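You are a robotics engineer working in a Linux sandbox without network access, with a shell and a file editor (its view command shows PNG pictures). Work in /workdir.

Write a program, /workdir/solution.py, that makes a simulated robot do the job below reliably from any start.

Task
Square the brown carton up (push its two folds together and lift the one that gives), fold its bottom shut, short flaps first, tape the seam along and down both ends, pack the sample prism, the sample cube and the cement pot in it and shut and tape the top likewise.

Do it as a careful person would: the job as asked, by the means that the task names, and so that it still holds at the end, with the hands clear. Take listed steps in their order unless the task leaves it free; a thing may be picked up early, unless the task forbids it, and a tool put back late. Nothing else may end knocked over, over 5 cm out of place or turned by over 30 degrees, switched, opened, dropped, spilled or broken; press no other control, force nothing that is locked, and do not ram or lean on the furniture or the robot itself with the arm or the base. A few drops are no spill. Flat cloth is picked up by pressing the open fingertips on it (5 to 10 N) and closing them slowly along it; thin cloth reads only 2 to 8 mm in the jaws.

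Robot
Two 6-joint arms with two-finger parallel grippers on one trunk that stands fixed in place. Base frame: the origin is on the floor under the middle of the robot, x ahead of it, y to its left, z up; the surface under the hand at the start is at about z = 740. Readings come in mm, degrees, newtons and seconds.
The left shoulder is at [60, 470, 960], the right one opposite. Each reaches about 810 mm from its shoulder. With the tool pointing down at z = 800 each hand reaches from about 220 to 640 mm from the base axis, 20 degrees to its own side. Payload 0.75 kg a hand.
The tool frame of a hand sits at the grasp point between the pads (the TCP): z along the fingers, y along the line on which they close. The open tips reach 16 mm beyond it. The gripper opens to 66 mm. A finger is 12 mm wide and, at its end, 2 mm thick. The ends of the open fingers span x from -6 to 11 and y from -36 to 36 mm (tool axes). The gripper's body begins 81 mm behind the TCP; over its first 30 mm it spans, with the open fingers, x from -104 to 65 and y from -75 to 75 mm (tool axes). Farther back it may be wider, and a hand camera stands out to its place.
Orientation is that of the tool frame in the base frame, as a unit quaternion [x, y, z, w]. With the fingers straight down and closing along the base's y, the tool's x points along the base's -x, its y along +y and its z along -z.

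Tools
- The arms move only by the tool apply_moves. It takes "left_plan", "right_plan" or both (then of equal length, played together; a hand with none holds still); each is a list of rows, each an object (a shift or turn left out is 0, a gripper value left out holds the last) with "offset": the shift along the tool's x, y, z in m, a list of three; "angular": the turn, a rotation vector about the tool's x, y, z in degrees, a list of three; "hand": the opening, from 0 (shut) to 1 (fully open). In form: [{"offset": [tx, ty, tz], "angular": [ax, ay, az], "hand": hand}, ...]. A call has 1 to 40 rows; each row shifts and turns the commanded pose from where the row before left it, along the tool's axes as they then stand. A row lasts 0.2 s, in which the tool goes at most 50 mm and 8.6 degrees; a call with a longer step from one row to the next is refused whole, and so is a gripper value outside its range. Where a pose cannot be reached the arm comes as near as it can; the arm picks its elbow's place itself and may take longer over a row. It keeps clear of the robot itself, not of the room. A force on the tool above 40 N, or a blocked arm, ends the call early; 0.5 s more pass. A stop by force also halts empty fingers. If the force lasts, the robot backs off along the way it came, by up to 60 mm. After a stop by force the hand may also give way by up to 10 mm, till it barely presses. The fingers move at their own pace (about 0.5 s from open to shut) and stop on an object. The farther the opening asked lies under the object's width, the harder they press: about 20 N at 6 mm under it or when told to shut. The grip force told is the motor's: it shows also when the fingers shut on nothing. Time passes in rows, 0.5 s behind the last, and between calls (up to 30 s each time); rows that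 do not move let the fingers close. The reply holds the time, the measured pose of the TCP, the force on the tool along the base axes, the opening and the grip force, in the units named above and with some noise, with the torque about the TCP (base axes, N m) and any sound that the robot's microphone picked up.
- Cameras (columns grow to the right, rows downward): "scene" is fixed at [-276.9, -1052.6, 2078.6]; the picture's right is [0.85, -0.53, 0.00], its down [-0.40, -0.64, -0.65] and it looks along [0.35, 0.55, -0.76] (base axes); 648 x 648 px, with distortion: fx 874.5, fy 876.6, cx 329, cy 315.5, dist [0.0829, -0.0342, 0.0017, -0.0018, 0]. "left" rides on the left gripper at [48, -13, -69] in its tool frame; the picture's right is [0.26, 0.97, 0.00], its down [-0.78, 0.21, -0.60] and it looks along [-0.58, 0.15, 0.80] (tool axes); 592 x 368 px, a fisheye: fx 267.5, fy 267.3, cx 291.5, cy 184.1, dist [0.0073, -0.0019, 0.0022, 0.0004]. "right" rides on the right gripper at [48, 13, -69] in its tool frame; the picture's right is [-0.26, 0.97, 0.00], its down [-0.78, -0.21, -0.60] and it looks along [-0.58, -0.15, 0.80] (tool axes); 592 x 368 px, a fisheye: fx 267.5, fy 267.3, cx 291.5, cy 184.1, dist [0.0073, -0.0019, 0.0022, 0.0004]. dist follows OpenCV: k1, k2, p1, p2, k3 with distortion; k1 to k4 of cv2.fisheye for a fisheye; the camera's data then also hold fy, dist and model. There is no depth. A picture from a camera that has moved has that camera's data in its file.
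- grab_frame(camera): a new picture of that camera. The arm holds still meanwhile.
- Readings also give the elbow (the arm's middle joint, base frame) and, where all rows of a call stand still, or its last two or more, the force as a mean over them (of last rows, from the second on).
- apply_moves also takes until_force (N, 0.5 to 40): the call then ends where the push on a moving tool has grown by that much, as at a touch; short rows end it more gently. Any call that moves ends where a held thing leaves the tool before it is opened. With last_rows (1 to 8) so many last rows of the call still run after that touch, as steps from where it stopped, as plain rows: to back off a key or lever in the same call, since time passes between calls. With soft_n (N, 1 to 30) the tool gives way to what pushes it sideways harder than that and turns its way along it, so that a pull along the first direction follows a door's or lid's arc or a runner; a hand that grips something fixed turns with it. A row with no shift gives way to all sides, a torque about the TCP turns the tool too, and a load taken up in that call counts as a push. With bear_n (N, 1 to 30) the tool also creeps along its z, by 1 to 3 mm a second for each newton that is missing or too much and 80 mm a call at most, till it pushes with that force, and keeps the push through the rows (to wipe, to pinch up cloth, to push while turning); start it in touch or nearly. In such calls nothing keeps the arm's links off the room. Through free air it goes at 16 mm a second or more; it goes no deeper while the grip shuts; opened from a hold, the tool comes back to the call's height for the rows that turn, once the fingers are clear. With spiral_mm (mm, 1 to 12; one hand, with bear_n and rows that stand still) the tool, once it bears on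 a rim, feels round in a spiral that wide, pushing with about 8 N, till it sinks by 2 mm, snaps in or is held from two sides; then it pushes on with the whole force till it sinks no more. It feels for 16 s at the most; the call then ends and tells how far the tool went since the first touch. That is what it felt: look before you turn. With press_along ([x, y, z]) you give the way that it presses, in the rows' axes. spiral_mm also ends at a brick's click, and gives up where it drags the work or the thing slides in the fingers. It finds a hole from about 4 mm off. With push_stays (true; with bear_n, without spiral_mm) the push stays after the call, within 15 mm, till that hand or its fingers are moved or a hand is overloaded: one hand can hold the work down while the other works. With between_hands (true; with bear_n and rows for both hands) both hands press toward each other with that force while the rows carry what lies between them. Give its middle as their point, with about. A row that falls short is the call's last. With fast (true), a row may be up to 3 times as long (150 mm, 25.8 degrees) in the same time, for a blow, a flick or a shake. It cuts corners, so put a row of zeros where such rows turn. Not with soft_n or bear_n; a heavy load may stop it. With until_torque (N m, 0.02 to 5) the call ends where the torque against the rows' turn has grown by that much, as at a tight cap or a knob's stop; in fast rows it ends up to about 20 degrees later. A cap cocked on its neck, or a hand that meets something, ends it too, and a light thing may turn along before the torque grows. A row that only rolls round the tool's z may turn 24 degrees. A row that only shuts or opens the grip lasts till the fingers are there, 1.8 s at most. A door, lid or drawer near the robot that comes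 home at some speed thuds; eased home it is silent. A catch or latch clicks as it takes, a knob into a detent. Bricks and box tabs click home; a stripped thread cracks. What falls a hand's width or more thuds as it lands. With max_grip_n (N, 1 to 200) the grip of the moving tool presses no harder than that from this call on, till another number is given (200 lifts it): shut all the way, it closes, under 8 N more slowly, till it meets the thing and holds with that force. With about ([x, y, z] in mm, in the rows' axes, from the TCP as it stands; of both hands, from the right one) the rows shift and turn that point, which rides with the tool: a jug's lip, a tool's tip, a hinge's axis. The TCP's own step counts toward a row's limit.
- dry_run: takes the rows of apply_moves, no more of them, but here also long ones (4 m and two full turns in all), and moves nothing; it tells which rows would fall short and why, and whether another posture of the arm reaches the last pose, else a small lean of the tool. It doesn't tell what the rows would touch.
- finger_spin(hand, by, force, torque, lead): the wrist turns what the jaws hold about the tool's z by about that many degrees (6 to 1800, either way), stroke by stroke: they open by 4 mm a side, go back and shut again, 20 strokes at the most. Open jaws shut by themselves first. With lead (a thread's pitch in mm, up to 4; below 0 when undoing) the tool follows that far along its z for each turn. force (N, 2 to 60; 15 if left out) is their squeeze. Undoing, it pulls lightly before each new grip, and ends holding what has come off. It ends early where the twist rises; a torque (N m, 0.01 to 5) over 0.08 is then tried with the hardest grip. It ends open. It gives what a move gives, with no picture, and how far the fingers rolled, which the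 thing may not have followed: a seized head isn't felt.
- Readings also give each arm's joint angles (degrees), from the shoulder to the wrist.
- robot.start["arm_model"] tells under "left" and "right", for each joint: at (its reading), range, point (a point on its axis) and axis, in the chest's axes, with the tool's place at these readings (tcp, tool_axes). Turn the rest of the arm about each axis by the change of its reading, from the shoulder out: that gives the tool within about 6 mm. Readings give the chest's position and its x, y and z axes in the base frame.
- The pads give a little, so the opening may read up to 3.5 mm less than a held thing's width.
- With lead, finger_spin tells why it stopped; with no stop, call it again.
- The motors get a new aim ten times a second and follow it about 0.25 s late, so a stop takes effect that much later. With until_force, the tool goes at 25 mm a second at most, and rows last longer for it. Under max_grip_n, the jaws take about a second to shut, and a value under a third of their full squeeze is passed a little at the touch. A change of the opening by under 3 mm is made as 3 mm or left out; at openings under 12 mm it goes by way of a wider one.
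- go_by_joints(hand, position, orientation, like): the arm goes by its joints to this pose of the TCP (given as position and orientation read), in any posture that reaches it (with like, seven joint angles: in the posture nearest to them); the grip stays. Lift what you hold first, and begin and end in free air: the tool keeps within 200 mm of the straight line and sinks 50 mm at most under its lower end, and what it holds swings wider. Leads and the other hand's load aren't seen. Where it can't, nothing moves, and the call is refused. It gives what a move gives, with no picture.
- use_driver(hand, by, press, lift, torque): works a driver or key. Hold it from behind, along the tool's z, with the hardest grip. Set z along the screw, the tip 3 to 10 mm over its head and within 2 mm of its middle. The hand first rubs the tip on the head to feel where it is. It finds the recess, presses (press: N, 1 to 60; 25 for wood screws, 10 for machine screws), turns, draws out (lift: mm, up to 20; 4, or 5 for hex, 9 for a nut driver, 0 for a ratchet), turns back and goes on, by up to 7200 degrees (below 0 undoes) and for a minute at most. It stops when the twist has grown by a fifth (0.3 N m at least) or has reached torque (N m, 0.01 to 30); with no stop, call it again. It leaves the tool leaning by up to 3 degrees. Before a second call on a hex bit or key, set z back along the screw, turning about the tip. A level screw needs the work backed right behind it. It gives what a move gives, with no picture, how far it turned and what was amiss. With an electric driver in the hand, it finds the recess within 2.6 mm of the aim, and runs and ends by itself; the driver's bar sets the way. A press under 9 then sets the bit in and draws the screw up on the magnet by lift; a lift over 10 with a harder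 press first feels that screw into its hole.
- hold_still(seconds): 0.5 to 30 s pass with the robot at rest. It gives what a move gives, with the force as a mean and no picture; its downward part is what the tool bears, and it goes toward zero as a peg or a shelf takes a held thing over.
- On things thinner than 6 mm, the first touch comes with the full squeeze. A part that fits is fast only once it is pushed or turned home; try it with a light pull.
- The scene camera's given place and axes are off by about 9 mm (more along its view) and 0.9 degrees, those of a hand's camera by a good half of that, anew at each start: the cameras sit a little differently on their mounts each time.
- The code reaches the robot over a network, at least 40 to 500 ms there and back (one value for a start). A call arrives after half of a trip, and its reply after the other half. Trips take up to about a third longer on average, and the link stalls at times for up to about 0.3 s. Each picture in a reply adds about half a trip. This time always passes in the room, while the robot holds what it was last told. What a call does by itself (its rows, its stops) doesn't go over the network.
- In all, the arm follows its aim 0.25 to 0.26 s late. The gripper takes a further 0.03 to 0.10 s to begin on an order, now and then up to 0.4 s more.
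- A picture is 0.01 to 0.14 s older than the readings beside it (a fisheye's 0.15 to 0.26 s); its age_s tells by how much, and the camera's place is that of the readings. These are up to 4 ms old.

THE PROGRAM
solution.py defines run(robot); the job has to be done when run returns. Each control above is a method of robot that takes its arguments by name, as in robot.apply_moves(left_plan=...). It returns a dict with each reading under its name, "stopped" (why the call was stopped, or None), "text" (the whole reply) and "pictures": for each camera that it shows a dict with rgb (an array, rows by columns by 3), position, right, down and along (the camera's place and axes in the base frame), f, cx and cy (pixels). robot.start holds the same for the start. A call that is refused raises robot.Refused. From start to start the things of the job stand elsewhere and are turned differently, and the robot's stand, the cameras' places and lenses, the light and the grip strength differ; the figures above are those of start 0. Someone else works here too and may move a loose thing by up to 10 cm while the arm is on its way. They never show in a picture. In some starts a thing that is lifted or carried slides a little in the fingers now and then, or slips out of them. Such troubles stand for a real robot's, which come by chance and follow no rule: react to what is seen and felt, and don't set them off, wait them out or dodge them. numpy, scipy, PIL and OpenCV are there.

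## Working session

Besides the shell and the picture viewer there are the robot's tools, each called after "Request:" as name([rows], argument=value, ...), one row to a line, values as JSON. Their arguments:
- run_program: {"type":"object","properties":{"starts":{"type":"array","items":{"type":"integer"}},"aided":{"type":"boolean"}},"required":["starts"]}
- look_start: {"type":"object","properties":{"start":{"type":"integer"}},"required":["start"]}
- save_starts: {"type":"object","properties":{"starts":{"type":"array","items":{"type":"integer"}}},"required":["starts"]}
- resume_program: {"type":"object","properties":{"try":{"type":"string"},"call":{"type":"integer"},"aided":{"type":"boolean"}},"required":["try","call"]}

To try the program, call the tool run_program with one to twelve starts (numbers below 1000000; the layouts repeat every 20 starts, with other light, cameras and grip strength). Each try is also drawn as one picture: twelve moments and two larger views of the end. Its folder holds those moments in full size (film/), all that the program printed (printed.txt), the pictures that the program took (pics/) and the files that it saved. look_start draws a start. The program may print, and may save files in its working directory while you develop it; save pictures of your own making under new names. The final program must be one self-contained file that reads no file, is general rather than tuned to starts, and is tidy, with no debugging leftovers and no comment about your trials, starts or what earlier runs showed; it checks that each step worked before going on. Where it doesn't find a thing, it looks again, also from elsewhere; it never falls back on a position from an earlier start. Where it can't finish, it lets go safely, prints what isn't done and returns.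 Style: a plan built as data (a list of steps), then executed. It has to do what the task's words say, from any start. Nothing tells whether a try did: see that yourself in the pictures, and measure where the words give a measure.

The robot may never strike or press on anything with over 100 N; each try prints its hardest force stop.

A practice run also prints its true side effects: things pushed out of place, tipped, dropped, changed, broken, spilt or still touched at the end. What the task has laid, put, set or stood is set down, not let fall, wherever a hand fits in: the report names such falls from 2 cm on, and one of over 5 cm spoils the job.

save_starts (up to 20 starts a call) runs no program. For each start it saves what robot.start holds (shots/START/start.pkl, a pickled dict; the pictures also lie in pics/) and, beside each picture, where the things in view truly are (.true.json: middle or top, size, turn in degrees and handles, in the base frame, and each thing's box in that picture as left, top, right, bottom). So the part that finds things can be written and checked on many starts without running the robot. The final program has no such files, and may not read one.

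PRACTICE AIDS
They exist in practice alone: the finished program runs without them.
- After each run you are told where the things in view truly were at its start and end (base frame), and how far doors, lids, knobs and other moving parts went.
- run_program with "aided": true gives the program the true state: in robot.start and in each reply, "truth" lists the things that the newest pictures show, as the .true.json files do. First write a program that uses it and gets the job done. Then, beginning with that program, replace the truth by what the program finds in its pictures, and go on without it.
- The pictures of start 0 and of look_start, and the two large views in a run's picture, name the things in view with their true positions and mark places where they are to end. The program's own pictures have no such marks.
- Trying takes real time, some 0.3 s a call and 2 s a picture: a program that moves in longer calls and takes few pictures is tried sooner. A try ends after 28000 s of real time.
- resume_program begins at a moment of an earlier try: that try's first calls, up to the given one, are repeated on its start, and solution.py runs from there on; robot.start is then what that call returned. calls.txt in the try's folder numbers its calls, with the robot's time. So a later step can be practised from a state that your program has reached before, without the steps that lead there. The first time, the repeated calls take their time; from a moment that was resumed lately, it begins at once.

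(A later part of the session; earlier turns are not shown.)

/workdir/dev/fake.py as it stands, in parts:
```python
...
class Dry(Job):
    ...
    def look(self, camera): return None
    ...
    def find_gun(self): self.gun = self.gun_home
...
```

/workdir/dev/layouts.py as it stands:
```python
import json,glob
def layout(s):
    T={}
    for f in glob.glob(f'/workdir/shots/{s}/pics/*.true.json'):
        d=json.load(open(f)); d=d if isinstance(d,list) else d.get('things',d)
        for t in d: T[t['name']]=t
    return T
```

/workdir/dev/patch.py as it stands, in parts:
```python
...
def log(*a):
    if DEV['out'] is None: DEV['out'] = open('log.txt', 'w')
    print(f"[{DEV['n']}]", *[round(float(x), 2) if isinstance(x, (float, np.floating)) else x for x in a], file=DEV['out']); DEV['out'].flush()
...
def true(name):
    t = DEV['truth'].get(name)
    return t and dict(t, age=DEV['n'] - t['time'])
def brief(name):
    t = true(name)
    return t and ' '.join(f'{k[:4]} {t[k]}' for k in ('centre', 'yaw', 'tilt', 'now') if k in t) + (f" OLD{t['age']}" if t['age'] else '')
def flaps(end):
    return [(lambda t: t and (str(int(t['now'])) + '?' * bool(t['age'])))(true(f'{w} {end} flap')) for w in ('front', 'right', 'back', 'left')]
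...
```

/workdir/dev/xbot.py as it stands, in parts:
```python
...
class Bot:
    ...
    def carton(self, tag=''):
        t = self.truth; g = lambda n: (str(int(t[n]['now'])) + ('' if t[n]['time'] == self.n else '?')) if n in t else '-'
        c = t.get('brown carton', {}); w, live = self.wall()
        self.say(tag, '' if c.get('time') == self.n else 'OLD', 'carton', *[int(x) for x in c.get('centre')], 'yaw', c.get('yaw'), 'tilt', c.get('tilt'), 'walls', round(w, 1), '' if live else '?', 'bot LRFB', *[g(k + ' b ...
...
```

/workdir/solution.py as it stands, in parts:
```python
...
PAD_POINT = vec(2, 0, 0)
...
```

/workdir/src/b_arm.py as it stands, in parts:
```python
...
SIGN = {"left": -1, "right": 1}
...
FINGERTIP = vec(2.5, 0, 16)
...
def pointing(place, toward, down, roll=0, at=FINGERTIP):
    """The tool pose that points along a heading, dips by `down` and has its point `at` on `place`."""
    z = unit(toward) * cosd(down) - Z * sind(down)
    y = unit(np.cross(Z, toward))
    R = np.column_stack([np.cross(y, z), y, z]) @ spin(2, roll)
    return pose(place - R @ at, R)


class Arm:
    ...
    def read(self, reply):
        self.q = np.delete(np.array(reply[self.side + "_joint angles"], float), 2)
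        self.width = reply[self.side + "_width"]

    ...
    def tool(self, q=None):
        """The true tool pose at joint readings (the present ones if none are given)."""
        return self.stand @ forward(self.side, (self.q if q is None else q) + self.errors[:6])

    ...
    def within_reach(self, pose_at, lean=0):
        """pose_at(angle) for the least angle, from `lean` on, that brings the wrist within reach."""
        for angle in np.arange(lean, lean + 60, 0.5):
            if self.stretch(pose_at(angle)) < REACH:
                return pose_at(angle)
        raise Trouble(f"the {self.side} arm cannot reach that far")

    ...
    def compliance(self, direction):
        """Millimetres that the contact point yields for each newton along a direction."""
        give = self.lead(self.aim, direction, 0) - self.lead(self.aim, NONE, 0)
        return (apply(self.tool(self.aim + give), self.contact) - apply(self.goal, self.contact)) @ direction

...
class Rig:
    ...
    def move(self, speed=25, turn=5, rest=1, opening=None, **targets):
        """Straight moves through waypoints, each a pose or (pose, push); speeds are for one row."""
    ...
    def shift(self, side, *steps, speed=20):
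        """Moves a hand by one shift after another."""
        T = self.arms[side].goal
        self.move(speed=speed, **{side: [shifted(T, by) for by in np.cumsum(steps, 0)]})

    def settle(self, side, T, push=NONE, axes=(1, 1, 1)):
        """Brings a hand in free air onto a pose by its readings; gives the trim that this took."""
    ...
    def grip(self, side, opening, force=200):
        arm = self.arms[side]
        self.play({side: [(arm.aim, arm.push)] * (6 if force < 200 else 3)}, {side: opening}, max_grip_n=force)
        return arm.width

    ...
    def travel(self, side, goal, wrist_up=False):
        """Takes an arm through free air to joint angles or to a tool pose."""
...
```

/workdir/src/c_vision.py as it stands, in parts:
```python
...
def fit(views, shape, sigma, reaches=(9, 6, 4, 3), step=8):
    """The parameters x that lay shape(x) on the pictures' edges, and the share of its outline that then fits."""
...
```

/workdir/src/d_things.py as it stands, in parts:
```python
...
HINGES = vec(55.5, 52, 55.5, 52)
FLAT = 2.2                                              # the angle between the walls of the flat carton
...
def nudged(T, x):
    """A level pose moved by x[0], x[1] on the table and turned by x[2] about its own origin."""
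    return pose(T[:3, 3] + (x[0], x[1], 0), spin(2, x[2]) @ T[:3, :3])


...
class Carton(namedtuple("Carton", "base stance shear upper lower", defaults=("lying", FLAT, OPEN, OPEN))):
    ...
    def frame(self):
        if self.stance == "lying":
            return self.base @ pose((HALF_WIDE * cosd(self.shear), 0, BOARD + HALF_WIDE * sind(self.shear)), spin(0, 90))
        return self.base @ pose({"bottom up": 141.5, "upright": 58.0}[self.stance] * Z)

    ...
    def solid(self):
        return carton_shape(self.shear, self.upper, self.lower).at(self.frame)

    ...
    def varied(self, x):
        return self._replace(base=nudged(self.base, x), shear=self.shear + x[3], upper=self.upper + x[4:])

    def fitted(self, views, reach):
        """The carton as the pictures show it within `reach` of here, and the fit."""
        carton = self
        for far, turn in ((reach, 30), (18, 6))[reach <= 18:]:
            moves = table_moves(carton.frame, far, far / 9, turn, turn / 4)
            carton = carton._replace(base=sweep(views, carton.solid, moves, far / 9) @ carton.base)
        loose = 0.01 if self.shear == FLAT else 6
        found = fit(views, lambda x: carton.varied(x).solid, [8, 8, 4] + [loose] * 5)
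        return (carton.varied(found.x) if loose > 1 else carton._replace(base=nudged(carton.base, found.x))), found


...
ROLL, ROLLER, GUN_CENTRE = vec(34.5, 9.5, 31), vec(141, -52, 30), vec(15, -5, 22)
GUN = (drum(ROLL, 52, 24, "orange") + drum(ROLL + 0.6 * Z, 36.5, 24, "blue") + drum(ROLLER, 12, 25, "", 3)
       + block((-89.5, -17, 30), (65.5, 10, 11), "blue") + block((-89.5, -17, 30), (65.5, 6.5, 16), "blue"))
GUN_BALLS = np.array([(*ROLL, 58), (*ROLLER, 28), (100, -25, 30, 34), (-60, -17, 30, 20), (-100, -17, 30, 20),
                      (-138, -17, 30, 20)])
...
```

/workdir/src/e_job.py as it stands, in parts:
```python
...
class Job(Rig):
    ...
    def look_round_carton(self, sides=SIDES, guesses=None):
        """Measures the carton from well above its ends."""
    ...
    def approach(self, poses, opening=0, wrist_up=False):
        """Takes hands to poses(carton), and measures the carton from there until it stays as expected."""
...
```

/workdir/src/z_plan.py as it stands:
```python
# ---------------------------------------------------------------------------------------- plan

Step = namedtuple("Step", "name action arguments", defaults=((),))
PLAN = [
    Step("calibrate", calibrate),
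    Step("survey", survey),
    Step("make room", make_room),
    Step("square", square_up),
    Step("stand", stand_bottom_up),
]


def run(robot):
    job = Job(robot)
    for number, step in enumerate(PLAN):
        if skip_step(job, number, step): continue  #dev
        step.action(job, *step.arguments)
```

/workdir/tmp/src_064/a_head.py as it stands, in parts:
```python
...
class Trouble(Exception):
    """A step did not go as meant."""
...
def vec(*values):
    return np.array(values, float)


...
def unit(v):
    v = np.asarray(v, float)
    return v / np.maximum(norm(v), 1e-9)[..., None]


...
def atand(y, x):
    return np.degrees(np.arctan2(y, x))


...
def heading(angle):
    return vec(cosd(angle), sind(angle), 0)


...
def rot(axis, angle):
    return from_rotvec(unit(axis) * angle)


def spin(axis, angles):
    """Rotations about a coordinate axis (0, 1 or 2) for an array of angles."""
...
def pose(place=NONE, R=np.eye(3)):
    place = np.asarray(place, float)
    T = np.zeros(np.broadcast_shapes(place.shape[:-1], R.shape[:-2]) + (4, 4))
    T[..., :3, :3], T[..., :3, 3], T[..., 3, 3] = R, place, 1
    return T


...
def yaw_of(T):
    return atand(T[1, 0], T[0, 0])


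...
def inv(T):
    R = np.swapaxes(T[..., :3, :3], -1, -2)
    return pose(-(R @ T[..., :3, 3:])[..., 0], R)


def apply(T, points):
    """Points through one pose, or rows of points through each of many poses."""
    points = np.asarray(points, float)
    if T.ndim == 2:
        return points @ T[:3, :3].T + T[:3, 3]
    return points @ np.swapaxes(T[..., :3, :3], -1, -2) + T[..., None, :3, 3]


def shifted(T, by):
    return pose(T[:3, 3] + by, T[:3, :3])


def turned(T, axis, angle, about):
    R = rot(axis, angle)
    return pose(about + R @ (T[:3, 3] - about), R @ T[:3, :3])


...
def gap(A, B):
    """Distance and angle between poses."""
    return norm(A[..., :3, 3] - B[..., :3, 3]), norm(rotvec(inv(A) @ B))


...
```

```bash
cd /workdir; ls runs/049_start14/pics runs/050_start14/pics | tr '\n' ' '; python3 - <<'E'
import cv2,glob,numpy as np
f=sorted(glob.glob('/workdir/runs/049_start14/pics/*.png'))
r=[x for x in f if 'right' in x][-1]; s=[x for x in f if 'scene' in x][-3]; print(r,s)
a=cv2.imread(r); b=cv2.imread(s)[200:568,230:648]
cv2.imwrite('/workdir/tmp/s.png',cv2.resize(np.hstack([a,b]),None,fx=1.3,fy=1.3))
E
```

```text
runs/049_start14/pics: 244_scene.json 244_scene.png 245_right.json 245_right.png 253_scene.json 253_scene.png 267_left.json 267_left.png 268_scene.json 268_scene.png  runs/050_start14/pics: 266_left.json 266_left.png /workdir/runs/049_start14/pics/245_right.png /workdir/runs/049_start14/pics/244_scene.png
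```

View /workdir/tmp/s.png

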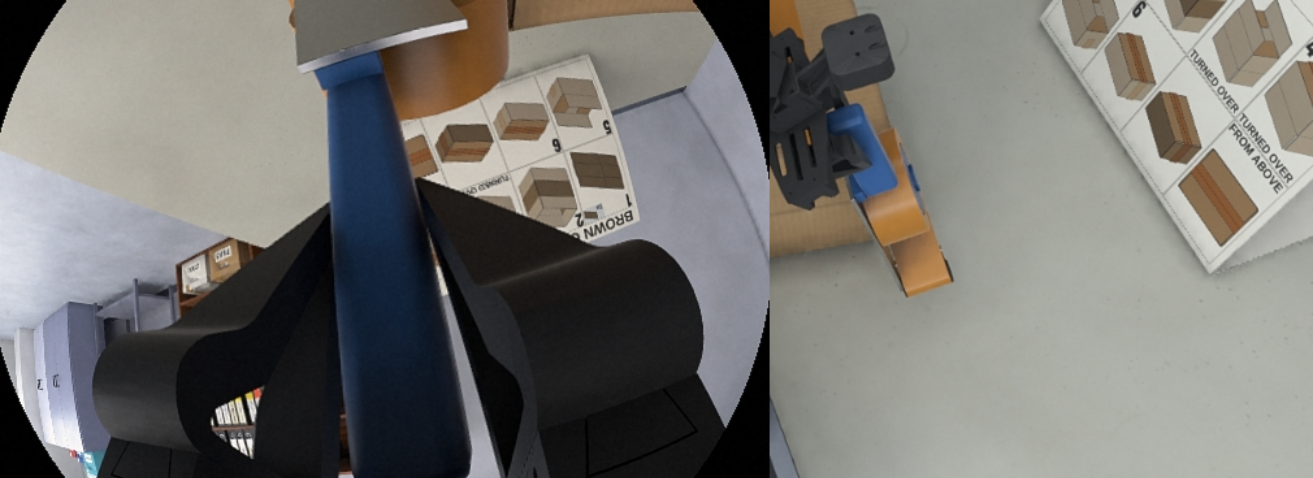

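```bash
cd /workdir; cat >> src/g_carton.py <<'E'
NEAR, RIGHT, FAR, LEFT = range(4)
CREASE_ANGLES, CREASE_MOMENTS = (0, 12, 30, 60, 90, 160), vec(0, 200, 330, 420, 450, 500)    # N mm, of a long flap
# How a fingertip leads a flap: where on it, and with what heading (from the carton's x), dip and roll of the hand.
Stroke = namedtuple("Stroke", "flap offset radius bearing dips roll")
FOLD_LEFT = Stroke(LEFT, 0, 60, 0, (35, 58, 69, 85), 0)
FOLD_RIGHT = Stroke(RIGHT, 0, 60, 180, (35, 58, 69, 85), 0)
HOLD_LEFT = Stroke(LEFT, 38, 60, 0, (40, 40, 40, 40), 0)
FOLD_NEAR = Stroke(NEAR, 10, 66, 70, (33, 45, 45, 45), 90)
FOLD_FAR = Stroke(FAR, -10, 62, 210, (50, 50, 50, 50), 0)


def on_flap(job, side, stroke, angle, force=0.0):
    """The pose that has a fingertip on a flap at an angle, and a push that folds the flap on."""
    wall = job.carton.solid.frames[stroke.flap]
    flap = wall @ pose(HINGES[stroke.flap] * Z, spin(0, -angle))
    point, dip = apply(flap, (stroke.offset, -3.3, stroke.radius)), np.interp(angle, (0, 90, 130, 160), stroke.dips)
    bearing = yaw_of(job.carton.base) + stroke.bearing
    T = job.arms[side].within_reach(lambda turn: pointing(point, heading(bearing + SIGN[side] * turn), dip, stroke.roll))
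    return T, force * flap[:3, 1]


def come_to_flaps(job, **strokes):
    """Brings shut fingertips to just outside standing flaps."""
    def outside(side, by, above):
        T, inward = on_flap(job, side, strokes[side], 0, 1)
        return shifted(T, above * Z - by * inward)

    job.approach(lambda _: {side: outside(side, 60, 70) for side in strokes})
    job.move(**{side: [outside(side, 45, 10), outside(side, 14, 0)] for side in strokes})


def fold(job, angles, **strokes):
    """Leads flaps through angles; each hand pushes as much more or less as it takes to keep up."""
    extra = dict.fromkeys(strokes, 0.0)
    for angle in angles:
        for _ in range(4):
            aims = {side: on_flap(job, side, stroke, angle, 1) for side, stroke in strokes.items()}
            forces = {side: np.interp(angle, CREASE_ANGLES, CREASE_MOMENTS) * (0.7 if stroke.flap % 2 else 1) / stroke.radius
                      for side, stroke in strokes.items()}
            job.move(speed=9, **{side: (T, max(forces[side] + extra[side], 0) * normal) for side, (T, normal) in aims.items()})
            lags = {side: (apply(T, FINGERTIP) - job.arms[side].tip) @ normal for side, (T, normal) in aims.items()}
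            log('  fold', angle, *[f"{s[0]} lag {lags[s]:.1f} f {forces[s] + extra[s]:.1f} e {job.arms[s].tip - apply(aims[s][0], FINGERTIP)}" for s in aims], *flaps('top' if job.carton.stance == 'upright' else 'bottom'), brief('brown carton'))  #dev
            for side, (_, normal) in aims.items():
                extra[side] = np.clip(extra[side] + 0.6 * lags[side] / (job.arms[side].compliance(normal) + 0.7), -3, 4.5)
            if max(lags.values()) < 4.5:
                break
        if max(lags.values()) > 14:
            raise Trouble(f"a flap does not fold beyond {angle} degrees")


def let_spring_back(job, **strokes):
    job.move(speed=12, **{side: [on_flap(job, side, stroke, angle)[0] for angle in (130, 110, 90, 70, 50)]
                          for side, stroke in strokes.items()})
    job.move(**{side: shifted(on_flap(job, side, stroke, 0)[0], 70 * Z + 50 * SIGN[side] * job.carton.along)
                for side, stroke in strokes.items()})


def set_flaps(job, angle, *flaps):
    upper = job.carton.upper.copy()
    upper[list(flaps)] = angle
    job.carton = job.carton._replace(upper=upper)


def hold_seam(job):
    """Slides the left fingertips from the near flap onto the seam, so that they hold both long flaps alone."""
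    across = FOLD_NEAR._replace(radius=95)
    job.move(speed=6, right=on_flap(job, "right", FOLD_FAR._replace(offset=-45), 90, 9))
    job.move(speed=5, left=[on_flap(job, "left", FOLD_NEAR, 84, 5), on_flap(job, "left", across, 85, 4),
                            on_flap(job, "left", across, 90, 12.5)])
    job.move(speed=8, right=on_flap(job, "right", FOLD_FAR._replace(offset=-45), 65)[0])
    job.shift("right", 70 * Z + 80 * job.carton.along)
    set_flaps(job, 90, NEAR, FAR)
    job.look_round_carton(("right",))
    log('  held', apply(inv(job.carton.frame), job.left.tip))  #dev
    if np.abs(job.carton.upper[[NEAR, FAR]] - 90).max() > 10:
        raise Trouble("the long flaps are not held shut")


SHORT_ANGLES, LONG_ANGLES = (0, 15, 30, 45, 60, 75, 90), (0, 8, 16, 24, 32, 42, 54, 66, 78, 88)
OVER_ANGLES = (105, 120, 135, 148, 158)


def shut_bottom(job):
    """The empty carton slides easily, so opposite flaps are folded together; the short ones far in, so that they stay."""
    come_to_flaps(job, left=FOLD_LEFT, right=FOLD_RIGHT)
    fold(job, SHORT_ANGLES + OVER_ANGLES, left=FOLD_LEFT, right=FOLD_RIGHT)
    let_spring_back(job, left=FOLD_LEFT, right=FOLD_RIGHT)
    set_flaps(job, 90, LEFT, RIGHT)
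    come_to_flaps(job, left=FOLD_NEAR, right=FOLD_FAR)
    fold(job, LONG_ANGLES, left=FOLD_NEAR, right=FOLD_FAR)
    hold_seam(job)


def shut_top(job):
    """The goods leave room to fold only the right short flap far in; the left one is held till the far flap lies on it."""
    come_to_flaps(job, left=HOLD_LEFT, right=FOLD_RIGHT)
    fold(job, SHORT_ANGLES, left=HOLD_LEFT, right=FOLD_RIGHT)
    job.move(speed=5, left=on_flap(job, "left", HOLD_LEFT, 93, 5))
    fold(job, OVER_ANGLES, right=FOLD_RIGHT)
    let_spring_back(job, right=FOLD_RIGHT)
    set_flaps(job, 90, LEFT, RIGHT)
    come_to_flaps(job, right=FOLD_FAR)
    fold(job, LONG_ANGLES, right=FOLD_FAR)
    job.move(speed=5, right=on_flap(job, "right", FOLD_FAR, 90, 9.5))
    job.shift("left", 15 * Z, 115 * Z - 60 * job.carton.along, speed=15)
    set_flaps(job, 90, FAR)
    come_to_flaps(job, left=FOLD_NEAR)
    fold(job, LONG_ANGLES, left=FOLD_NEAR)
    hold_seam(job)


E
cat > src/h_tape.py <<'E'
# ---------------------------------------------------------------------------------------- tape

GUN_GRIP, GUN_WEIGHT = vec(-76, -17, 39), 4.0
PINCH_POINT = vec(2, 0, 12)                             # about which the gun swings in a light grip, in the tool frame


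def hold_gun(job, hold):
    job.holds["right"] = ("tape gun", hold)
    job.right.load, job.right.contact = (GUN_WEIGHT, apply(hold, GUN_CENTRE)), apply(hold, ROLLER)
    job.right.cargo = np.column_stack([apply(hold, GUN_BALLS[:, :3]), GUN_BALLS[:, 3]])


def take_gun(job):
    """Lifts the gun in a light grip, so that it swings down, leans the hand and grips hard."""
    def grasp():
        return pointing(apply(job.gun, GUN_GRIP), job.gun[:3, 0], 90, at=PAD_POINT)

    job.grip("right", 1)
    for attempt in range(4):
        job.travel("right", shifted(grasp(), 110 * Z))
        place, found = fit_on_table([job.look("scene"), job.look("right")], GUN, job.gun, 14)
        truth_place('blue tape gun', place, found)  #dev
        if found.share > 0.6:
            job.gun, moved = place, gap(job.gun, place)[0]
            if moved < 10:
                break
        else:
            job.find_gun()
    else:
        raise Trouble("the tape gun does not stay in its place")
    T = grasp()
    trim = job.settle("right", shifted(T, 28 * Z))
    job.settle("right", shifted(T, trim))
    job.grip("right", 0, 12)
    width = job.grip("right", 0, 12)
    log('  gun width', width)  #dev
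    if abs(width - 19) > 5:
        raise Trouble("the hand has missed the tape gun")
    lying, toward = inv(job.right.tool()) @ job.gun, job.gun[:3, 0]
    job.gun = None
    hold_gun(job, turned(lying, Y, 113, PINCH_POINT))
    top = apply(T, PINCH_POINT) + 275 * Z
    job.move(speed=10, right=pointing(top, toward, 90, at=PINCH_POINT))
    job.look("right"); job.look("scene"); truth_gun(job)  #dev
    job.move(turn=3, rest=3, right=pointing(top, toward, 57, at=PINCH_POINT))
    job.look("right"); job.look("scene"); truth_gun(job)  #dev
    job.grip("right", 0)
    job.look("right"); job.look("scene"); truth_gun(job)  #dev


E
cat >> dev/patch.py <<'E'
def true_hold(job, T=None, g=None):
    """gun in the right tool, from the truth"""
    g = g or true('blue tape gun'); T = job.right.tool() if T is None else T; c = apply(inv(T), g['centre']); h = apply(inv(T), g['handles'][0])
    d = c - h; gx = unit(d - Y * (d @ Y)); R = np.column_stack([gx, Y, np.cross(gx, Y)]) @ rot(Z, np.degrees(np.arcsin(d @ Y / 94.5) - np.arcsin(17 / 94.5)))
    return pose(c - R @ vec(0, 0, 29), R)
def hold_text(H):
    return f"pivot {atand(H[0, 0], H[2, 0]):.1f} inplane {np.degrees(np.arcsin(H[1, 0])):.1f} twist {np.degrees(np.arcsin(H[1, 2])):.1f} grip {apply(inv(H), PINCH_POINT)} roller {apply(H, ROLLER)}"
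def truth_gun(job, found=None):
    log('  hold', hold_text(job.holds['right'][1]), found and (found.count, round(found.share, 2)), 'w', job.right.width, *(['| true', hold_text(true_hold(job)), true('blue tape gun')['age']] if true('blue tape gun') else []))
E
python3 - <<'E'
s=open('/workdir/src/z_plan.py').read()
s=s.replace('''    Step("stand", stand_bottom_up),
''','''    Step("stand", stand_bottom_up),
    Step("shut bottom", shut_bottom),
    Step("take gun", take_gun),
''')
open('/workdir/src/z_plan.py','w').write(s)
E
cat > dev/fake_more.py <<'E'
class _F: share = 1; count = 99
def fit_on_table(views, solid, guess, reach=0): return guess, _F
def truth_gun(*a): pass
def truth_place(*a): pass
_take_gun = take_gun
def take_gun(job): job.thick['right'] = 19; _take_gun(job)
PLAN = [s._replace(action=take_gun) if s.action is _take_gun else s for s in PLAN]
E
python3 dev/fake.py 0,1,2,7,10,11,12,17; dev/build from 66 end as "shut bottom"
```

```text
0 138 calls {'shut bottom l other': -2.5, 'shut bottom r other': -2.5}
1 139 calls {'make room l stretch': 3.3, 'shut bottom l other': -2.5, 'shut bottom r other': -2.5}
2 142 calls {'make room l platform': 1.4, 'shut bottom l other': -2.5, 'shut bottom r other': -2.5}
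7 136 calls {'shut bottom l other': -2.5, 'shut bottom r other': -2.5}
10 155 calls {'shut bottom l other': -2.5, 'shut bottom r other': -2.5}
11 TROUBLE in shut bottom the right arm cannot reach [ 499. -153. 1083.]
11 110 calls {'make room l margin': 3.3, 'shut bottom l other': -2.5, 'shut bottom r other': -2.5}
12 160 calls {'shut bottom l other': -2.5, 'shut bottom r other': -2.5}
17 119 calls {'shut bottom l other': -2.5, 'shut bottom r other': -2.5}
runs/066_start11 call 290 end
```

```bash
cd /workdir; sed -i 's/heading(bearing + SIGN\[side\] \* turn)/heading(bearing - turn)/' src/g_carton.py; python3 dev/fake.py 11,1; dev/build from 66 end as "shut bottom"
```

```text
11 TROUBLE in shut bottom the right arm cannot reach [ 499. -153. 1083.]
11 110 calls {'make room l margin': 3.3, 'shut bottom l other': -2.5, 'shut bottom r other': -2.5}
1 139 calls {'make room l stretch': 3.3, 'shut bottom l other': -2.5, 'shut bottom r other': -2.5}
runs/066_start11 call 290 end
```

Request:
resume_program(try="runs/066_start11", call=290, aided=true)

```text
start 11: the program ran to its end; ended at 503 s after 27 calls; force stops 0; side effects: none; picture: runs/067_start11/film.png
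truly, at the start (base frame, mm): brown carton middle [428.0, -152.0, 742.0], turned -99.0 degrees; sample prism middle [659.0, 99.0, 760.0], turned 51.0 degrees; brown carton inside top [379.0, -144.0, 828.0], turned -99.0 degrees; sample cube middle [403.0, 93.0, 765.0], turned 10.0 degrees; cement pot middle [538.0, 189.0, 763.0], turned 44.0 degrees; brown carton left bottom flap middle [340.0, -102.0, 749.0], turned to 0.0 degrees (shut 90.0, open 0.0); brown carton front bottom flap middle [330.0, -136.0, 742.0], turned to 0.0 degrees (shut 90.0, open 0.0); brown carton back bottom flap middle [304.0, -304.0, 752.0], turned to 0.0 degrees (shut 90.0, open 0.0); brown carton left wall middle [434.0, -117.0, 749.0], turned to 2.0 degrees (shut 90.0, open 0.0); brown carton back wall middle [402.0, -320.0, 752.0], turned to 178.0 degrees (shut 90.0, open 0.0); brown carton left top flap middle [527.0, -132.0, 749.0], turned to 0.0 degrees (shut 90.0, open 0.0); brown carton front top flap middle [526.0, -167.0, 742.0], turned to 0.0 degrees (shut 90.0, open 0.0); brown carton back top flap middle [500.0, -335.0, 752.0], turned to 0.0 degrees (shut 90.0, open 0.0)
truly, at the end (base frame, mm): brown carton middle [263.0, -131.0, 881.0], turned -87.0 degrees; sample prism middle [483.0, 209.0, 760.0], turned 51.0 degrees; brown carton inside top [350.0, -127.0, 931.0], turned -87.0 degrees; sample cube middle [537.0, 138.0, 765.0], turned 56.0 degrees; cement pot middle [608.0, 277.0, 763.0], turned 36.0 degrees; brown carton right bottom flap middle [355.0, -206.0, 934.0], turned to 89.1 degrees (shut 90.0, open 0.0); brown carton left bottom flap middle [346.0, -49.0, 934.0], turned to 88.9 degrees (shut 90.0, open 0.0); brown carton right wall middle [357.0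, -249.0, 881.0], turned to 89.5 degrees (shut 90.0, open 0.0); brown carton left wall middle [344.0, -6.0, 881.0], turned to 89.5 degrees (shut 90.0, open 0.0); brown carton front bottom flap middle [263.0, -131.0, 980.0], turned to -1.1 degrees (shut 90.0, open 0.0); brown carton back bottom flap middle [438.0, -124.0, 980.0], turned to -1.4 degrees (shut 90.0, open 0.0); brown carton back wall middle [437.0, -124.0, 881.0], turned to 90.5 degrees (shut 90.0, open 0.0); brown carton right top flap middle [357.0, -249.0, 787.0], turned to -0.0 degrees (shut 90.0, open 0.0); brown carton left top flap middle [344.0, -6.0, 787.0], turned to 0.0 degrees (shut 90.0, open 0.0); brown carton front top flap middle [264.0, -131.0, 783.0], turned to 0.7 degrees (shut 90.0, open 0.0); brown carton back top flap middle [435.0, -124.0, 783.0], turned to 2.0 degrees (shut 90.0, open 0.0)
truly, parts that move: brown carton left bottom flap turns from 90 (shut) to 0 (open) degrees: 0 at the start, 0 to 161.3 on the way, 88.9 at the end; brown carton front bottom flap turns from 90 (shut) to 0 (open) degrees: 0 at the start, -1.1 to 0.1 on the way, -1.1 at the end; brown carton back bottom flap turns from 90 (shut) to 0 (open) degrees: 0 at the start, -1.5 to 0 on the way, -1.4 at the end; brown carton left wall turns from 90 (shut) to 0 (open) degrees: 2 at the start, 2 to 135 on the way, 89.5 at the end; brown carton back wall turns from 90 (shut) to 0 (open) degrees: 178 at the start, 45 to 178 on the way, 90.5 at the end; brown carton left top flap turns from 90 (shut) to 0 (open) degrees: 0 at the start, 0 to 0 on the way, 0 at the end; brown carton front top flap turns from 90 (shut) to 0 (open) degrees: 0 at the start, -0.3 to 1.4 on the way, 0.7 at the end; brown carton back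 top flap turns from 90 (shut) to 0 (open) degrees: 0 at the start, -0.4 to 3.3 on the way, 2 at the end
~~~^^^^^^^^^^^^^^^^^^^^^^^^^^^^^^^^^^^^^^^^^^^^^^^^^^^^^^^^^^^^^
  File "solution.py", line 1195, in approach
    self.travel(side, T, wrist_up)
    ~~~~~~~~~~~^^^^^^^^^^^^^^^^^^^
  File "solution.py", line 483, in travel
    raise Trouble(f"the {side} arm cannot reach {np.round(goal[:3, 3]) if goal.ndim == 2 else 'that posture'}")
<run_path>.Trouble: the left arm cannot reach [ 183. -145. 1082.]
```

```bash
cd /workdir; dev/lg 67 | grep -v candidate | cut -c1-230 | head -70
```

```text
[290] ===== shut bottom clock 0 cpu 0
[302]   carton bottom up [ 346.61 -132.28] -87.77 shear 88.78 [ 1  2 -1  0] (18, 'lr', 226, 0.88) front wall [ 260. -134.  882.] | true cent [260.0, -128.0, 881.0] yaw -87.0 tilt 90 87.2 0 0 0 0
[304]   fold 0 l lag 1.2 f 0.0 e [-0.32  1.2   1.55] r lag 1.6 f 0.0 e [ 0.34 -1.55 -0.49] 0 0 0 0 cent [260.0, -128.0, 881.0] yaw -87.0 tilt 90
[305]   fold 15 l lag 3.0 f 2.9 e [1.96 2.91 0.89] r lag 2.4 f 3.0 e [ 1.82 -2.92 -1.67] 0 13 0 13 cent [260.0, -128.0, 881.0] yaw -87.0 tilt 90
[306]   fold 30 l lag 1.1 f 5.1 e [-0.25  1.13  0.25] r lag 0.8 f 4.9 e [-1.56 -2.43 -2.6 ] 0 29 0 28 cent [259.0, -128.0, 881.0] yaw -87.0 tilt 90
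[307]   fold 45 l lag -0.5 f 5.9 e [-1.52  0.67 -1.39] r lag -0.7 f 5.7 e [-2.8  -2.02 -2.94] 0 45 0 44 cent [257.0, -128.0, 881.0] yaw -87.0 tilt 90
[308]   fold 60 l lag -0.5 f 6.3 e [-1.68  0.9  -1.11] r lag -3.1 f 6.0 e [-2.36 -1.74 -4.61] 0 64 0 60 cent [257.0, -128.0, 881.0] yaw -87.0 tilt 90
[309]   fold 75 l lag -1.8 f 6.3 e [-0.95  1.63 -2.26] r lag -2.2 f 5.1 e [-2.17 -3.22 -3.14] -1 79 -1 77 cent [258.0, -128.0, 881.0] yaw -87.0 tilt 90
[310]   fold 90 l lag -4.2 f 6.1 e [ 0.41  3.37 -4.17] r lag -2.3 f 4.5 e [-1.05 -4.38 -2.28] -1 97 -1 96 cent [259.0, -128.0, 881.0] yaw -87.0 tilt 90
[311]   fold 105 l lag -6.0 f 5.5 e [-0.62  3.5  -5.23] r lag -3.3 f 3.9 e [-1.28 -1.95 -2.9 ] -1 113 -1 112 cent [259.0, -127.0, 881.0] yaw -87.0 tilt 90
[312]   fold 120 l lag -2.4 f 4.5 e [ 0.67  1.92 -1.72] r lag -2.2 f 3.2 e [-1.23 -0.8  -2.1 ] -1 127 -1 125 cent [259.0, -127.0, 881.0] yaw -87.0 tilt 90
[313]   fold 135 l lag -3.3 f 4.2 e [ 2.33  3.19 -1.55] r lag -1.5 f 2.8 e [-0.3  -1.59 -0.55] -1 143 -1 141 cent [259.0, -127.0, 881.0] yaw -87.0 tilt 90
[314]   fold 148 l lag -4.4 f 3.7 e [ 2.22  4.24 -1.64] r lag -1.1 f 2.7 e [-2.37 -0.89 -0.7 ] -1 155 -1 155 cent [259.0, -127.0, 881.0] yaw -87.0 tilt 90
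[315]   fold 158 l lag 1.4 f 3.0 e [10.02  0.82  5.38] r lag 1.7 f 2.8 e [ 5.33 -0.47  5.87] -1 161 -1 161 cent [265.0, -132.0, 882.0] yaw -87.0 tilt 90
[317] Traceback (most recent call last):
  File "solution.py", line 1871, in run
    try: _run(robot)
         ~~~~^^^^^^^
  File "solution.py", line 1817, in run
    step.action(job, *step.arguments)
    ~~~~~~~~~~~^^^^^^^^^^^^^^^^^^^^^^
  File "solution.py", line 1726, in shut_bottom
    come_to_flaps(job, left=FOLD_NEAR, right=FOLD_FAR)
    ~~~~~~~~~~~~~^^^^^^^^^^^^^^^^^^^^^^^^^^^^^^^^^^^^^
  File "solution.py", line 1665, in come_to_flaps
    job.approach(lambda _: {side: outside(side, 60, 70) for side in strokes})
    ~~~~~~~~~~~~^^^^^^^^^^^^^^^^^^^^^^^^^^^^^^^^^^^^^^^^^^^^^^^^^^^^^^^^^^^^^
  File "solution.py", line 1195, in approach
    self.travel(side, T, wrist_up)
    ~~~~~~~~~~~^^^^^^^^^^^^^^^^^^^
  File "solution.py", line 483, in travel
    raise Trouble(f"the {side} arm cannot reach {np.round(goal[:3, 3]) if goal.ndim == 2 else 'that posture'}")
<run_path>.Trouble: the left arm cannot reach [ 183. -145. 1082.]

[317] end clock 503 cpu 1
```

```bash
cd /workdir; cat > dev/sub.py <<'E'
def sub(f, a, b, n=1):
    f = '/workdir/src/' + f if '/' not in f else f
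    s = open(f).read(); assert s.count(a) == n, (f, a, s.count(a)); open(f, 'w').write(s.replace(a, b))
E
python3 - <<'E'
exec(open('/workdir/dev/sub.py').read())
f='g_carton.py'
sub(f,'def on_flap(job, side, stroke, angle, force=0.0):','def on_flap(job, side, stroke, angle, force=0.0, away=0.0, above=0.0):')
sub(f,'''    point, dip = apply(flap, (stroke.offset, -3.3, stroke.radius)), np.interp(angle, (0, 90, 130, 160), stroke.dips)
    bearing = yaw_of(job.carton.base) + stroke.bearing
''','''    point = apply(flap, (stroke.offset, -3.3 - away, stroke.radius)) + above * Z
    bearing, dip = yaw_of(job.carton.base) + stroke.bearing, np.interp(angle, (0, 90, 130, 160), stroke.dips)
''')
sub(f,'''    def outside(side, by, above):
        T, inward = on_flap(job, side, strokes[side], 0, 1)
        return shifted(T, above * Z - by * inward)

    job.approach(lambda _: {side: outside(side, 60, 70) for side in strokes})
    job.move(**{side: [outside(side, 45, 10), outside(side, 14, 0)] for side in strokes})
''','''    job.approach(lambda _: {side: on_flap(job, side, stroke, 0, away=55, above=45)[0] for side, stroke in strokes.items()})
    job.move(**{side: [on_flap(job, side, stroke, 0, away=away)[0] for away in (40, 14)] for side, stroke in strokes.items()})
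''')
sub(f,'''    job.move(**{side: shifted(on_flap(job, side, stroke, 0)[0], 70 * Z + 50 * SIGN[side] * job.carton.along)
                for side, stroke in strokes.items()})
''','''    job.move(**{side: on_flap(job, side, stroke, 0, away=50, above=70)[0] for side, stroke in strokes.items()})
''')
sub(f,'OVER_ANGLES = (105, 120, 135, 148, 158)','OVER_ANGLES = (105, 120, 135, 146, 153, 153)')
E
python3 dev/fake.py 11,1; dev/build from 66 end as "shut bottom"
```

```text
11 139 calls {'make room l margin': 3.3, 'shut bottom l other': 0.2, 'shut bottom r other': 0.2}
1 139 calls {'make room l stretch': 3.3, 'shut bottom l other': 0.2, 'shut bottom r other': 0.2}
runs/066_start11 call 290 end
```

Request:
resume_program(try="runs/066_start11", call=290, aided=true)

```text
start 11: the program ran to its end; ended at 547 s after 59 calls; force stops 0; side effects: sp carton back bottom is still touched; sp carton front bottom is still touched; picture: runs/068_start11/film.png
truly, at the start (base frame, mm): brown carton middle [428.0, -152.0, 742.0], turned -99.0 degrees; sample prism middle [659.0, 99.0, 760.0], turned 51.0 degrees; brown carton inside top [379.0, -144.0, 828.0], turned -99.0 degrees; sample cube middle [403.0, 93.0, 765.0], turned 10.0 degrees; cement pot middle [538.0, 189.0, 763.0], turned 44.0 degrees; brown carton left bottom flap middle [340.0, -102.0, 749.0], turned to 0.0 degrees (shut 90.0, open 0.0); brown carton front bottom flap middle [330.0, -136.0, 742.0], turned to 0.0 degrees (shut 90.0, open 0.0); brown carton back bottom flap middle [304.0, -304.0, 752.0], turned to 0.0 degrees (shut 90.0, open 0.0); brown carton left wall middle [434.0, -117.0, 749.0], turned to 2.0 degrees (shut 90.0, open 0.0); brown carton back wall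 middle [402.0, -320.0, 752.0], turned to 178.0 degrees (shut 90.0, open 0.0); brown carton left top flap middle [527.0, -132.0, 749.0], turned to 0.0 degrees (shut 90.0, open 0.0); brown carton front top flap middle [526.0, -167.0, 742.0], turned to 0.0 degrees (shut 90.0, open 0.0); brown carton back top flap middle [500.0, -335.0, 752.0], turned to 0.0 degrees (shut 90.0, open 0.0)
truly, at the end (base frame, mm): brown carton middle [261.0, -137.0, 881.0], turned -90.0 degrees; sample prism middle [483.0, 209.0, 760.0], turned 51.0 degrees; brown carton inside top [348.0, -136.0, 931.0], turned -90.0 degrees; sample cube middle [537.0, 138.0, 765.0], turned 56.0 degrees; cement pot middle [608.0, 277.0, 763.0], turned 36.0 degrees; brown carton front bottom flap middle [304.0, -136.0, 937.0], turned to 90.3 degrees (shut 90.0, open 0.0); brown carton back bottom flap middle [392.0, -142.0, 937.0], turned to 90.3 degrees (shut 90.0, open 0.0); brown carton left bottom flap middle [346.0, -61.0, 933.0], turned to 90.1 degrees (shut 90.0, open 0.0); brown carton right bottom flap middle [350.0, -218.0, 933.0], turned to 90.0 degrees (shut 90.0, open 0.0); brown carton back wall middle [435.0, -142.0, 881.0], turned to 92.3 degrees (shut 90.0, open 0.0); brown carton left wall middle [347.0, -17.0, 881.0], turned to 87.7 degrees (shut 90.0, open 0.0); brown carton right wall middle [349.0, -261.0, 881.0], turned to 87.7 degrees (shut 90.0, open 0.0); brown carton front top flap middle [260.0, -137.0, 783.0], turned to -1.3 degrees (shut 90.0, open 0.0); brown carton back top flap middle [433.0, -142.0, 783.0], turned to 2.4 degrees (shut 90.0, open 0.0); brown carton left top flap middle [347.0, -17.0, 786.0], turned to 0.0 degrees (shut 90.0, open 0.0); brown carton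 right top flap middle [349.0, -261.0, 786.0], turned to -0.0 degrees (shut 90.0, open 0.0)
truly, parts that move: brown carton left bottom flap turns from 90 (shut) to 0 (open) degrees: 0 at the start, 0 to 160.2 on the way, 90.1 at the end; brown carton front bottom flap turns from 90 (shut) to 0 (open) degrees: 0 at the start, -1.3 to 90.3 on the way, 90.3 at the end; brown carton back bottom flap turns from 90 (shut) to 0 (open) degrees: 0 at the start, -1.5 to 90.3 on the way, 90.3 at the end; brown carton left wall turns from 90 (shut) to 0 (open) degrees: 2 at the start, 2 to 89.3 on the way, 87.7 at the end; brown carton back wall turns from 90 (shut) to 0 (open) degrees: 178 at the start, 90.6 to 178 on the way, 92.3 at the end; brown carton left top flap turns from 90 (shut) to 0 (open) degrees: 0 at the start, 0 to 0 on the way, 0 at the end; brown carton front top flap turns from 90 (shut) to 0 (open) degrees: 0 at the start, -1.3 to 3.9 on the way, -1.3 at the end; brown carton back top flap turns from 90 (shut) to 0 (open) degrees: 0 at the start, -2.3 to 2.4 on the way, 2.4 at the end
un
    try: _run(robot)
         ~~~~^^^^^^^
  File "solution.py", line 1812, in run
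    step.action(job, *step.arguments)
    ~~~~~~~~~~~^^^^^^^^^^^^^^^^^^^^^^
  File "solution.py", line 1723, in shut_bottom
    hold_seam(job)
    ~~~~~~~~~^^^^^
  File "solution.py", line 1708, in hold_seam
    raise Trouble("the long flaps are not held shut")
<run_path>.Trouble: the long flaps are not held shut
```

```bash
cd /workdir; dev/lg 68 | grep -v candidate | cut -c1-250 | tail -n +13 | head -50
```

```text
[314]   fold 146 l lag -2.7 f 3.6 e [ 0.85  3.   -0.4 ] r lag -2.1 f 2.7 e [-2.44 -1.59 -1.42] -1 154 -1 151 cent [259.0, -126.0, 881.0] yaw -87.0 tilt 90
[315]   fold 153 l lag -2.2 f 3.1 e [4.67 3.29 1.49] r lag -0.5 f 2.8 e [ 0.59 -1.43  1.73] -1 158 -1 160 cent [261.0, -132.0, 881.0] yaw -87.0 tilt 90
[316]   fold 153 l lag -1.6 f 2.8 e [4.7  3.2  2.53] r lag -0.8 f 2.8 e [ 0.83 -1.59  1.48] -1 158 -1 160 cent [261.0, -132.0, 881.0] yaw -87.0 tilt 90
[328]   carton bottom up [ 347.24 -132.68] -87.33 shear 89.28 [-1 91 -2 90] (18, 'lr', 254, 0.92) front wall [ 261. -136.  882.] | true cent [261.0, -132.0, 881.0] yaw -87.0 tilt 90 89.3 -1 90 -1 90
[330]   fold 0 l lag 1.6 f 0.0 e [-1.63 -0.28 -3.31] r lag 2.7 f 0.0 e [ 2.71  0.31 -0.71] 0 90 1 90 cent [260.0, -132.0, 881.0] yaw -87.0 tilt 90
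[331]   fold 8 l lag 4.4 f 2.2 e [-4.49 -1.76 -0.68] r lag 1.9 f 2.7 e [ 2.13 -0.89 -1.27] 5 90 7 90 cent [260.0, -132.0, 881.0] yaw -87.0 tilt 90
[332]   fold 16 l lag 6.6 f 4.0 e [-7.03 -2.71 -0.82] r lag 1.8 f 4.6 e [ 2.26 -2.85 -0.9 ] 12 90 13 90 cent [259.0, -132.0, 881.0] yaw -87.0 tilt 90
[333]   fold 16 l lag 6.3 f 4.6 e [-5.8  -3.64  2.01] r lag 1.8 f 5.0 e [ 2.26 -2.85 -0.9 ] 13 90 14 90 cent [259.0, -132.0, 881.0] yaw -87.0 tilt 90
[334]   fold 16 l lag 4.3 f 5.1 e [-4.67 -2.41 -1.08] r lag 1.3 f 5.4 e [ 1.79 -2.49 -1.14] 14 90 14 90 cent [259.0, -132.0, 881.0] yaw -87.0 tilt 90
[335]   fold 24 l lag -3.0 f 6.4 e [ 2.72  1.52 -1.01] r lag 3.7 f 6.6 e [ 4.23 -2.4  -0.16] 27 90 19 90 cent [259.0, -131.0, 881.0] yaw -87.0 tilt 90
[336]   fold 32 l lag -3.7 f 6.8 e [ 2.68  0.95 -2.6 ] r lag -0.9 f 8.2 e [ 1.4  -1.06 -3.83] 36 90 31 90 cent [259.0, -132.0, 881.0] yaw -87.0 tilt 90
[337]   fold 42 l lag -3.9 f 6.9 e [ 2.03  0.78 -3.6 ] r lag -2.4 f 8.5 e [ 0.99 -0.87 -4.57] 46 90 44 90 cent [259.0, -132.0, 881.0] yaw -87.0 tilt 90
[338]   fold 54 l lag -3.6 f 7.0 e [ 0.53  0.54 -4.08] r lag -5.3 f 8.5 e [-0.04 -1.39 -6.49] 57 90 61 90 cent [258.0, -132.0, 881.0] yaw -87.0 tilt 90
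[339]   fold 66 l lag -2.9 f 6.9 e [-1.79  0.53 -4.01] r lag -4.1 f 7.7 e [ 1.69 -2.13 -5.21] 69 90 72 90 cent [257.0, -132.0, 881.0] yaw -87.0 tilt 90
[340]   fold 78 l lag -4.2 f 6.6 e [-3.13 -0.15 -4.96] r lag -2.2 f 6.9 e [ 2.94 -2.26 -2.8 ] 81 90 83 90 cent [256.0, -132.0, 881.0] yaw -87.0 tilt 90
[341]   fold 88 l lag -3.6 f 6.0 e [-4.66 -0.51 -3.73] r lag 2.1 f 6.5 e [ 3.69 -2.07  1.93] 89 90 90 90 cent [256.0, -132.0, 881.0] yaw -87.0 tilt 90
[349]   carton bottom up [ 347.96 -143.37] -89.73 shear 88.37 [90 91 79 90] (18, 'r', 168, 0.92) front wall [ 261. -141.  882.] | true cent [261.0, -137.0, 881.0] yaw -90.0 tilt 90 87.7 90 90 90 90
[349]   held [ 0.63  0.26 56.33]
[349] Traceback (most recent call last):
  File "solution.py", line 1866, in run
    try: _run(robot)
         ~~~~^^^^^^^
  File "solution.py", line 1812, in run
    step.action(job, *step.arguments)
    ~~~~~~~~~~~^^^^^^^^^^^^^^^^^^^^^^
  File "solution.py", line 1723, in shut_bottom
    hold_seam(job)
    ~~~~~~~~~^^^^^
  File "solution.py", line 1708, in hold_seam
    raise Trouble("the long flaps are not held shut")
<run_path>.Trouble: the long flaps are not held shut

[349] end clock 546 cpu 3
```

```bash
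cd /workdir; python3 - <<'E'
exec(open('/workdir/dev/sub.py').read())
f='g_carton.py'
s=open('/workdir/src/'+f).read()
a=s.index('def hold_seam'); b=s.index('SHORT_ANGLES, LONG')
s=s[:a]+'''def hold_seam(job):
    """Slides the left fingertips from the near flap onto the seam, so that they hold both long flaps alone."""
    across, ahead = FOLD_NEAR._replace(radius=94), job.carton.frame[:3, 1]
    job.move(speed=6, right=on_flap(job, "right", FOLD_FAR, 90, 11))
    job.move(speed=5, left=on_flap(job, "left", FOLD_NEAR, 84, 5))
    T, push = on_flap(job, "left", across, 85, 4)
    for nudge in (1.5, 2.5, 3.5, 4.5):
        job.move(speed=5, left=(T, push + nudge * ahead))
        log('  crossing', apply(inv(job.carton.frame), job.left.tip))  #dev
        if apply(inv(job.carton.frame), job.left.tip)[1] > 5:
            break
    job.move(speed=5, rest=2, left=on_flap(job, "left", across, 90, SEAM_FORCE))
    job.move(speed=8, right=on_flap(job, "right", FOLD_FAR, 65)[0])
    job.shift("right", 70 * Z + 80 * job.carton.along)
    set_flaps(job, 90, NEAR, FAR)
    job.look_round_carton(("right",))
    tip = apply(inv(job.carton.frame), job.left.tip)
    log('  held', tip)  #dev
    if tip[2] > TOP + 7:
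        raise Trouble("the long flaps are not held shut")


'''+s[b:]
open('/workdir/src/'+f,'w').write(s)
sub(f,'Stroke(FAR, -10, 62,','Stroke(FAR, -10, 56,')
sub(f,'FOLD_FAR, 90, 9.5))','FOLD_FAR, 90, 11))')
sub(f,'(105, 120, 135, 146, 153, 153)','(105, 120, 135, 146, 152, 152)')
sub(f,'''NEAR, RIGHT, FAR, LEFT = range(4)
''','''NEAR, RIGHT, FAR, LEFT = range(4)
TOP, SEAM_FORCE = 57.3, 13.0                            # the shut flaps' height over the middle; what holds them
''')
f='d_things.py'
sub(f,'''        loose = 0.01 if self.shear == FLAT else 6
        found = fit(views, lambda x: carton.varied(x).solid, [8, 8, 4] + [loose] * 5)
        return (carton.varied(found.x) if loose > 1 else carton._replace(base=nudged(carton.base, found.x))), found
''','''        free = np.r_[1, 1, 1, self.shear != FLAT, (self.shear != FLAT) & (self.upper != 90)]
        found = fit(views, lambda x: carton.varied(x * free).solid, (8, 8, 4, 6, 3, 3, 3, 3))
        return carton.varied(found.x * free), found
''')
E
python3 dev/fake.py 11; dev/build from 66 end as "shut bottom"
```

```text
11 141 calls {'make room l margin': 3.3, 'shut bottom l other': 0.8, 'shut bottom r other': 0.8}
runs/066_start11 call 290 end
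```

Request:
resume_program(try="runs/066_start11", call=290, aided=true)

```text
start 11: the program ran to its end; ended at 588 s after 87 calls; force stops 0; side effects: sp carton back bottom is still touched; sp gun is still touched; sp carton front bottom is still touched; picture: runs/069_start11/film.png
truly, at the start (base frame, mm): brown carton middle [428.0, -152.0, 742.0], turned -99.0 degrees; sample prism middle [659.0, 99.0, 760.0], turned 51.0 degrees; brown carton inside top [379.0, -144.0, 828.0], turned -99.0 degrees; sample cube middle [403.0, 93.0, 765.0], turned 10.0 degrees; cement pot middle [538.0, 189.0, 763.0], turned 44.0 degrees; brown carton left bottom flap middle [340.0, -102.0, 749.0], turned to 0.0 degrees (shut 90.0, open 0.0); brown carton front bottom flap middle [330.0, -136.0, 742.0], turned to 0.0 degrees (shut 90.0, open 0.0); brown carton back bottom flap middle [304.0, -304.0, 752.0], turned to 0.0 degrees (shut 90.0, open 0.0); brown carton left wall middle [434.0, -117.0, 749.0], turned to 2.0 degrees (shut 90.0, open 0.0); brown carton back wall middle [402.0, -320.0, 752.0], turned to 178.0 degrees (shut 90.0, open 0.0); brown carton left top flap middle [527.0, -132.0, 749.0], turned to 0.0 degrees (shut 90.0, open 0.0); brown carton front top flap middle [526.0, -167.0, 742.0], turned to 0.0 degrees (shut 90.0, open 0.0); brown carton back top flap middle [500.0, -335.0, 752.0], turned to 0.0 degrees (shut 90.0, open 0.0)
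truly, at the end (base frame, mm): brown carton middle [254.0, -130.0, 881.0], turned -87.0 degrees; sample prism middle [483.0, 209.0, 760.0], turned 51.0 degrees; brown carton inside top [341.0, -125.0, 931.0], turned -87.0 degrees; sample cube middle [537.0, 138.0, 765.0], turned 56.0 degrees; cement pot middle [608.0, 277.0, 763.0], turned 36.0 degrees; brown carton back bottom flap middle [385.0, -129.0, 937.0], turned to 90.3 degrees (shut 90.0, open 0.0); brown carton front bottom flap middle [297.0, -128.0, 940.0], turned to 85.8 degrees (shut 90.0, open 0.0); brown carton right bottom flap middle [347.0, -207.0, 933.0], turned to 90.2 degrees (shut 90.0, open 0.0); brown carton left bottom flap middle [335.0, -50.0, 933.0], turned to 90.1 degrees (shut 90.0, open 0.0); brown carton back wall middle [428.0, -127.0, 881.0], turned to 92.3 degrees (shut 90.0, open 0.0); blue tape gun middle [378.0, -591.0, 960.0], turned 9.0 degrees; brown carton left wall middle [334.0, -7.0, 881.0], turned to 87.7 degrees (shut 90.0, open 0.0); brown carton right wall middle [348.0, -250.0, 881.0], turned to 87.7 degrees (shut 90.0, open 0.0); brown carton back top flap middle [429.0, -127.0, 783.0], turned to -1.2 degrees (shut 90.0, open 0.0); brown carton front top flap middle [257.0, -130.0, 783.0], turned to 3.0 degrees (shut 90.0, open 0.0); brown carton left top flap middle [334.0, -7.0, 786.0], turned to 0.0 degrees (shut 90.0, open 0.0)
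truly, parts that move: brown carton left bottom flap turns from 90 (shut) to 0 (open) degrees: 0 at the start, 0 to 159.3 on the way, 90.1 at the end; brown carton front bottom flap turns from 90 (shut) to 0 (open) degrees: 0 at the start, -1.4 to 90.3 on the way, 85.8 at the end; brown carton back bottom flap turns from 90 (shut) to 0 (open) degrees: 0 at the start, -1.5 to 90.3 on the way, 90.3 at the end; brown carton left wall turns from 90 (shut) to 0 (open) degrees: 2 at the start, 2 to 88.1 on the way, 87.7 at the end; brown carton back wall turns from 90 (shut) to 0 (open) degrees: 178 at the start, 91.9 to 178 on the way, 92.3 at the end; brown carton left top flap turns from 90 (shut) to 0 (open) degrees: 0 at the start, 0 to 0 on the way, 0 at the end; brown carton front top flap turns from 90 (shut) to 0 (open) degrees: 0 at the start, -0.3 to 3.4 on the way, 3 at the end; brown carton back top flap turns from 90 (shut) to 0 (open) degrees: 0 at the start, -1.5 to 1.8 on the way, -1.2 at the end
```

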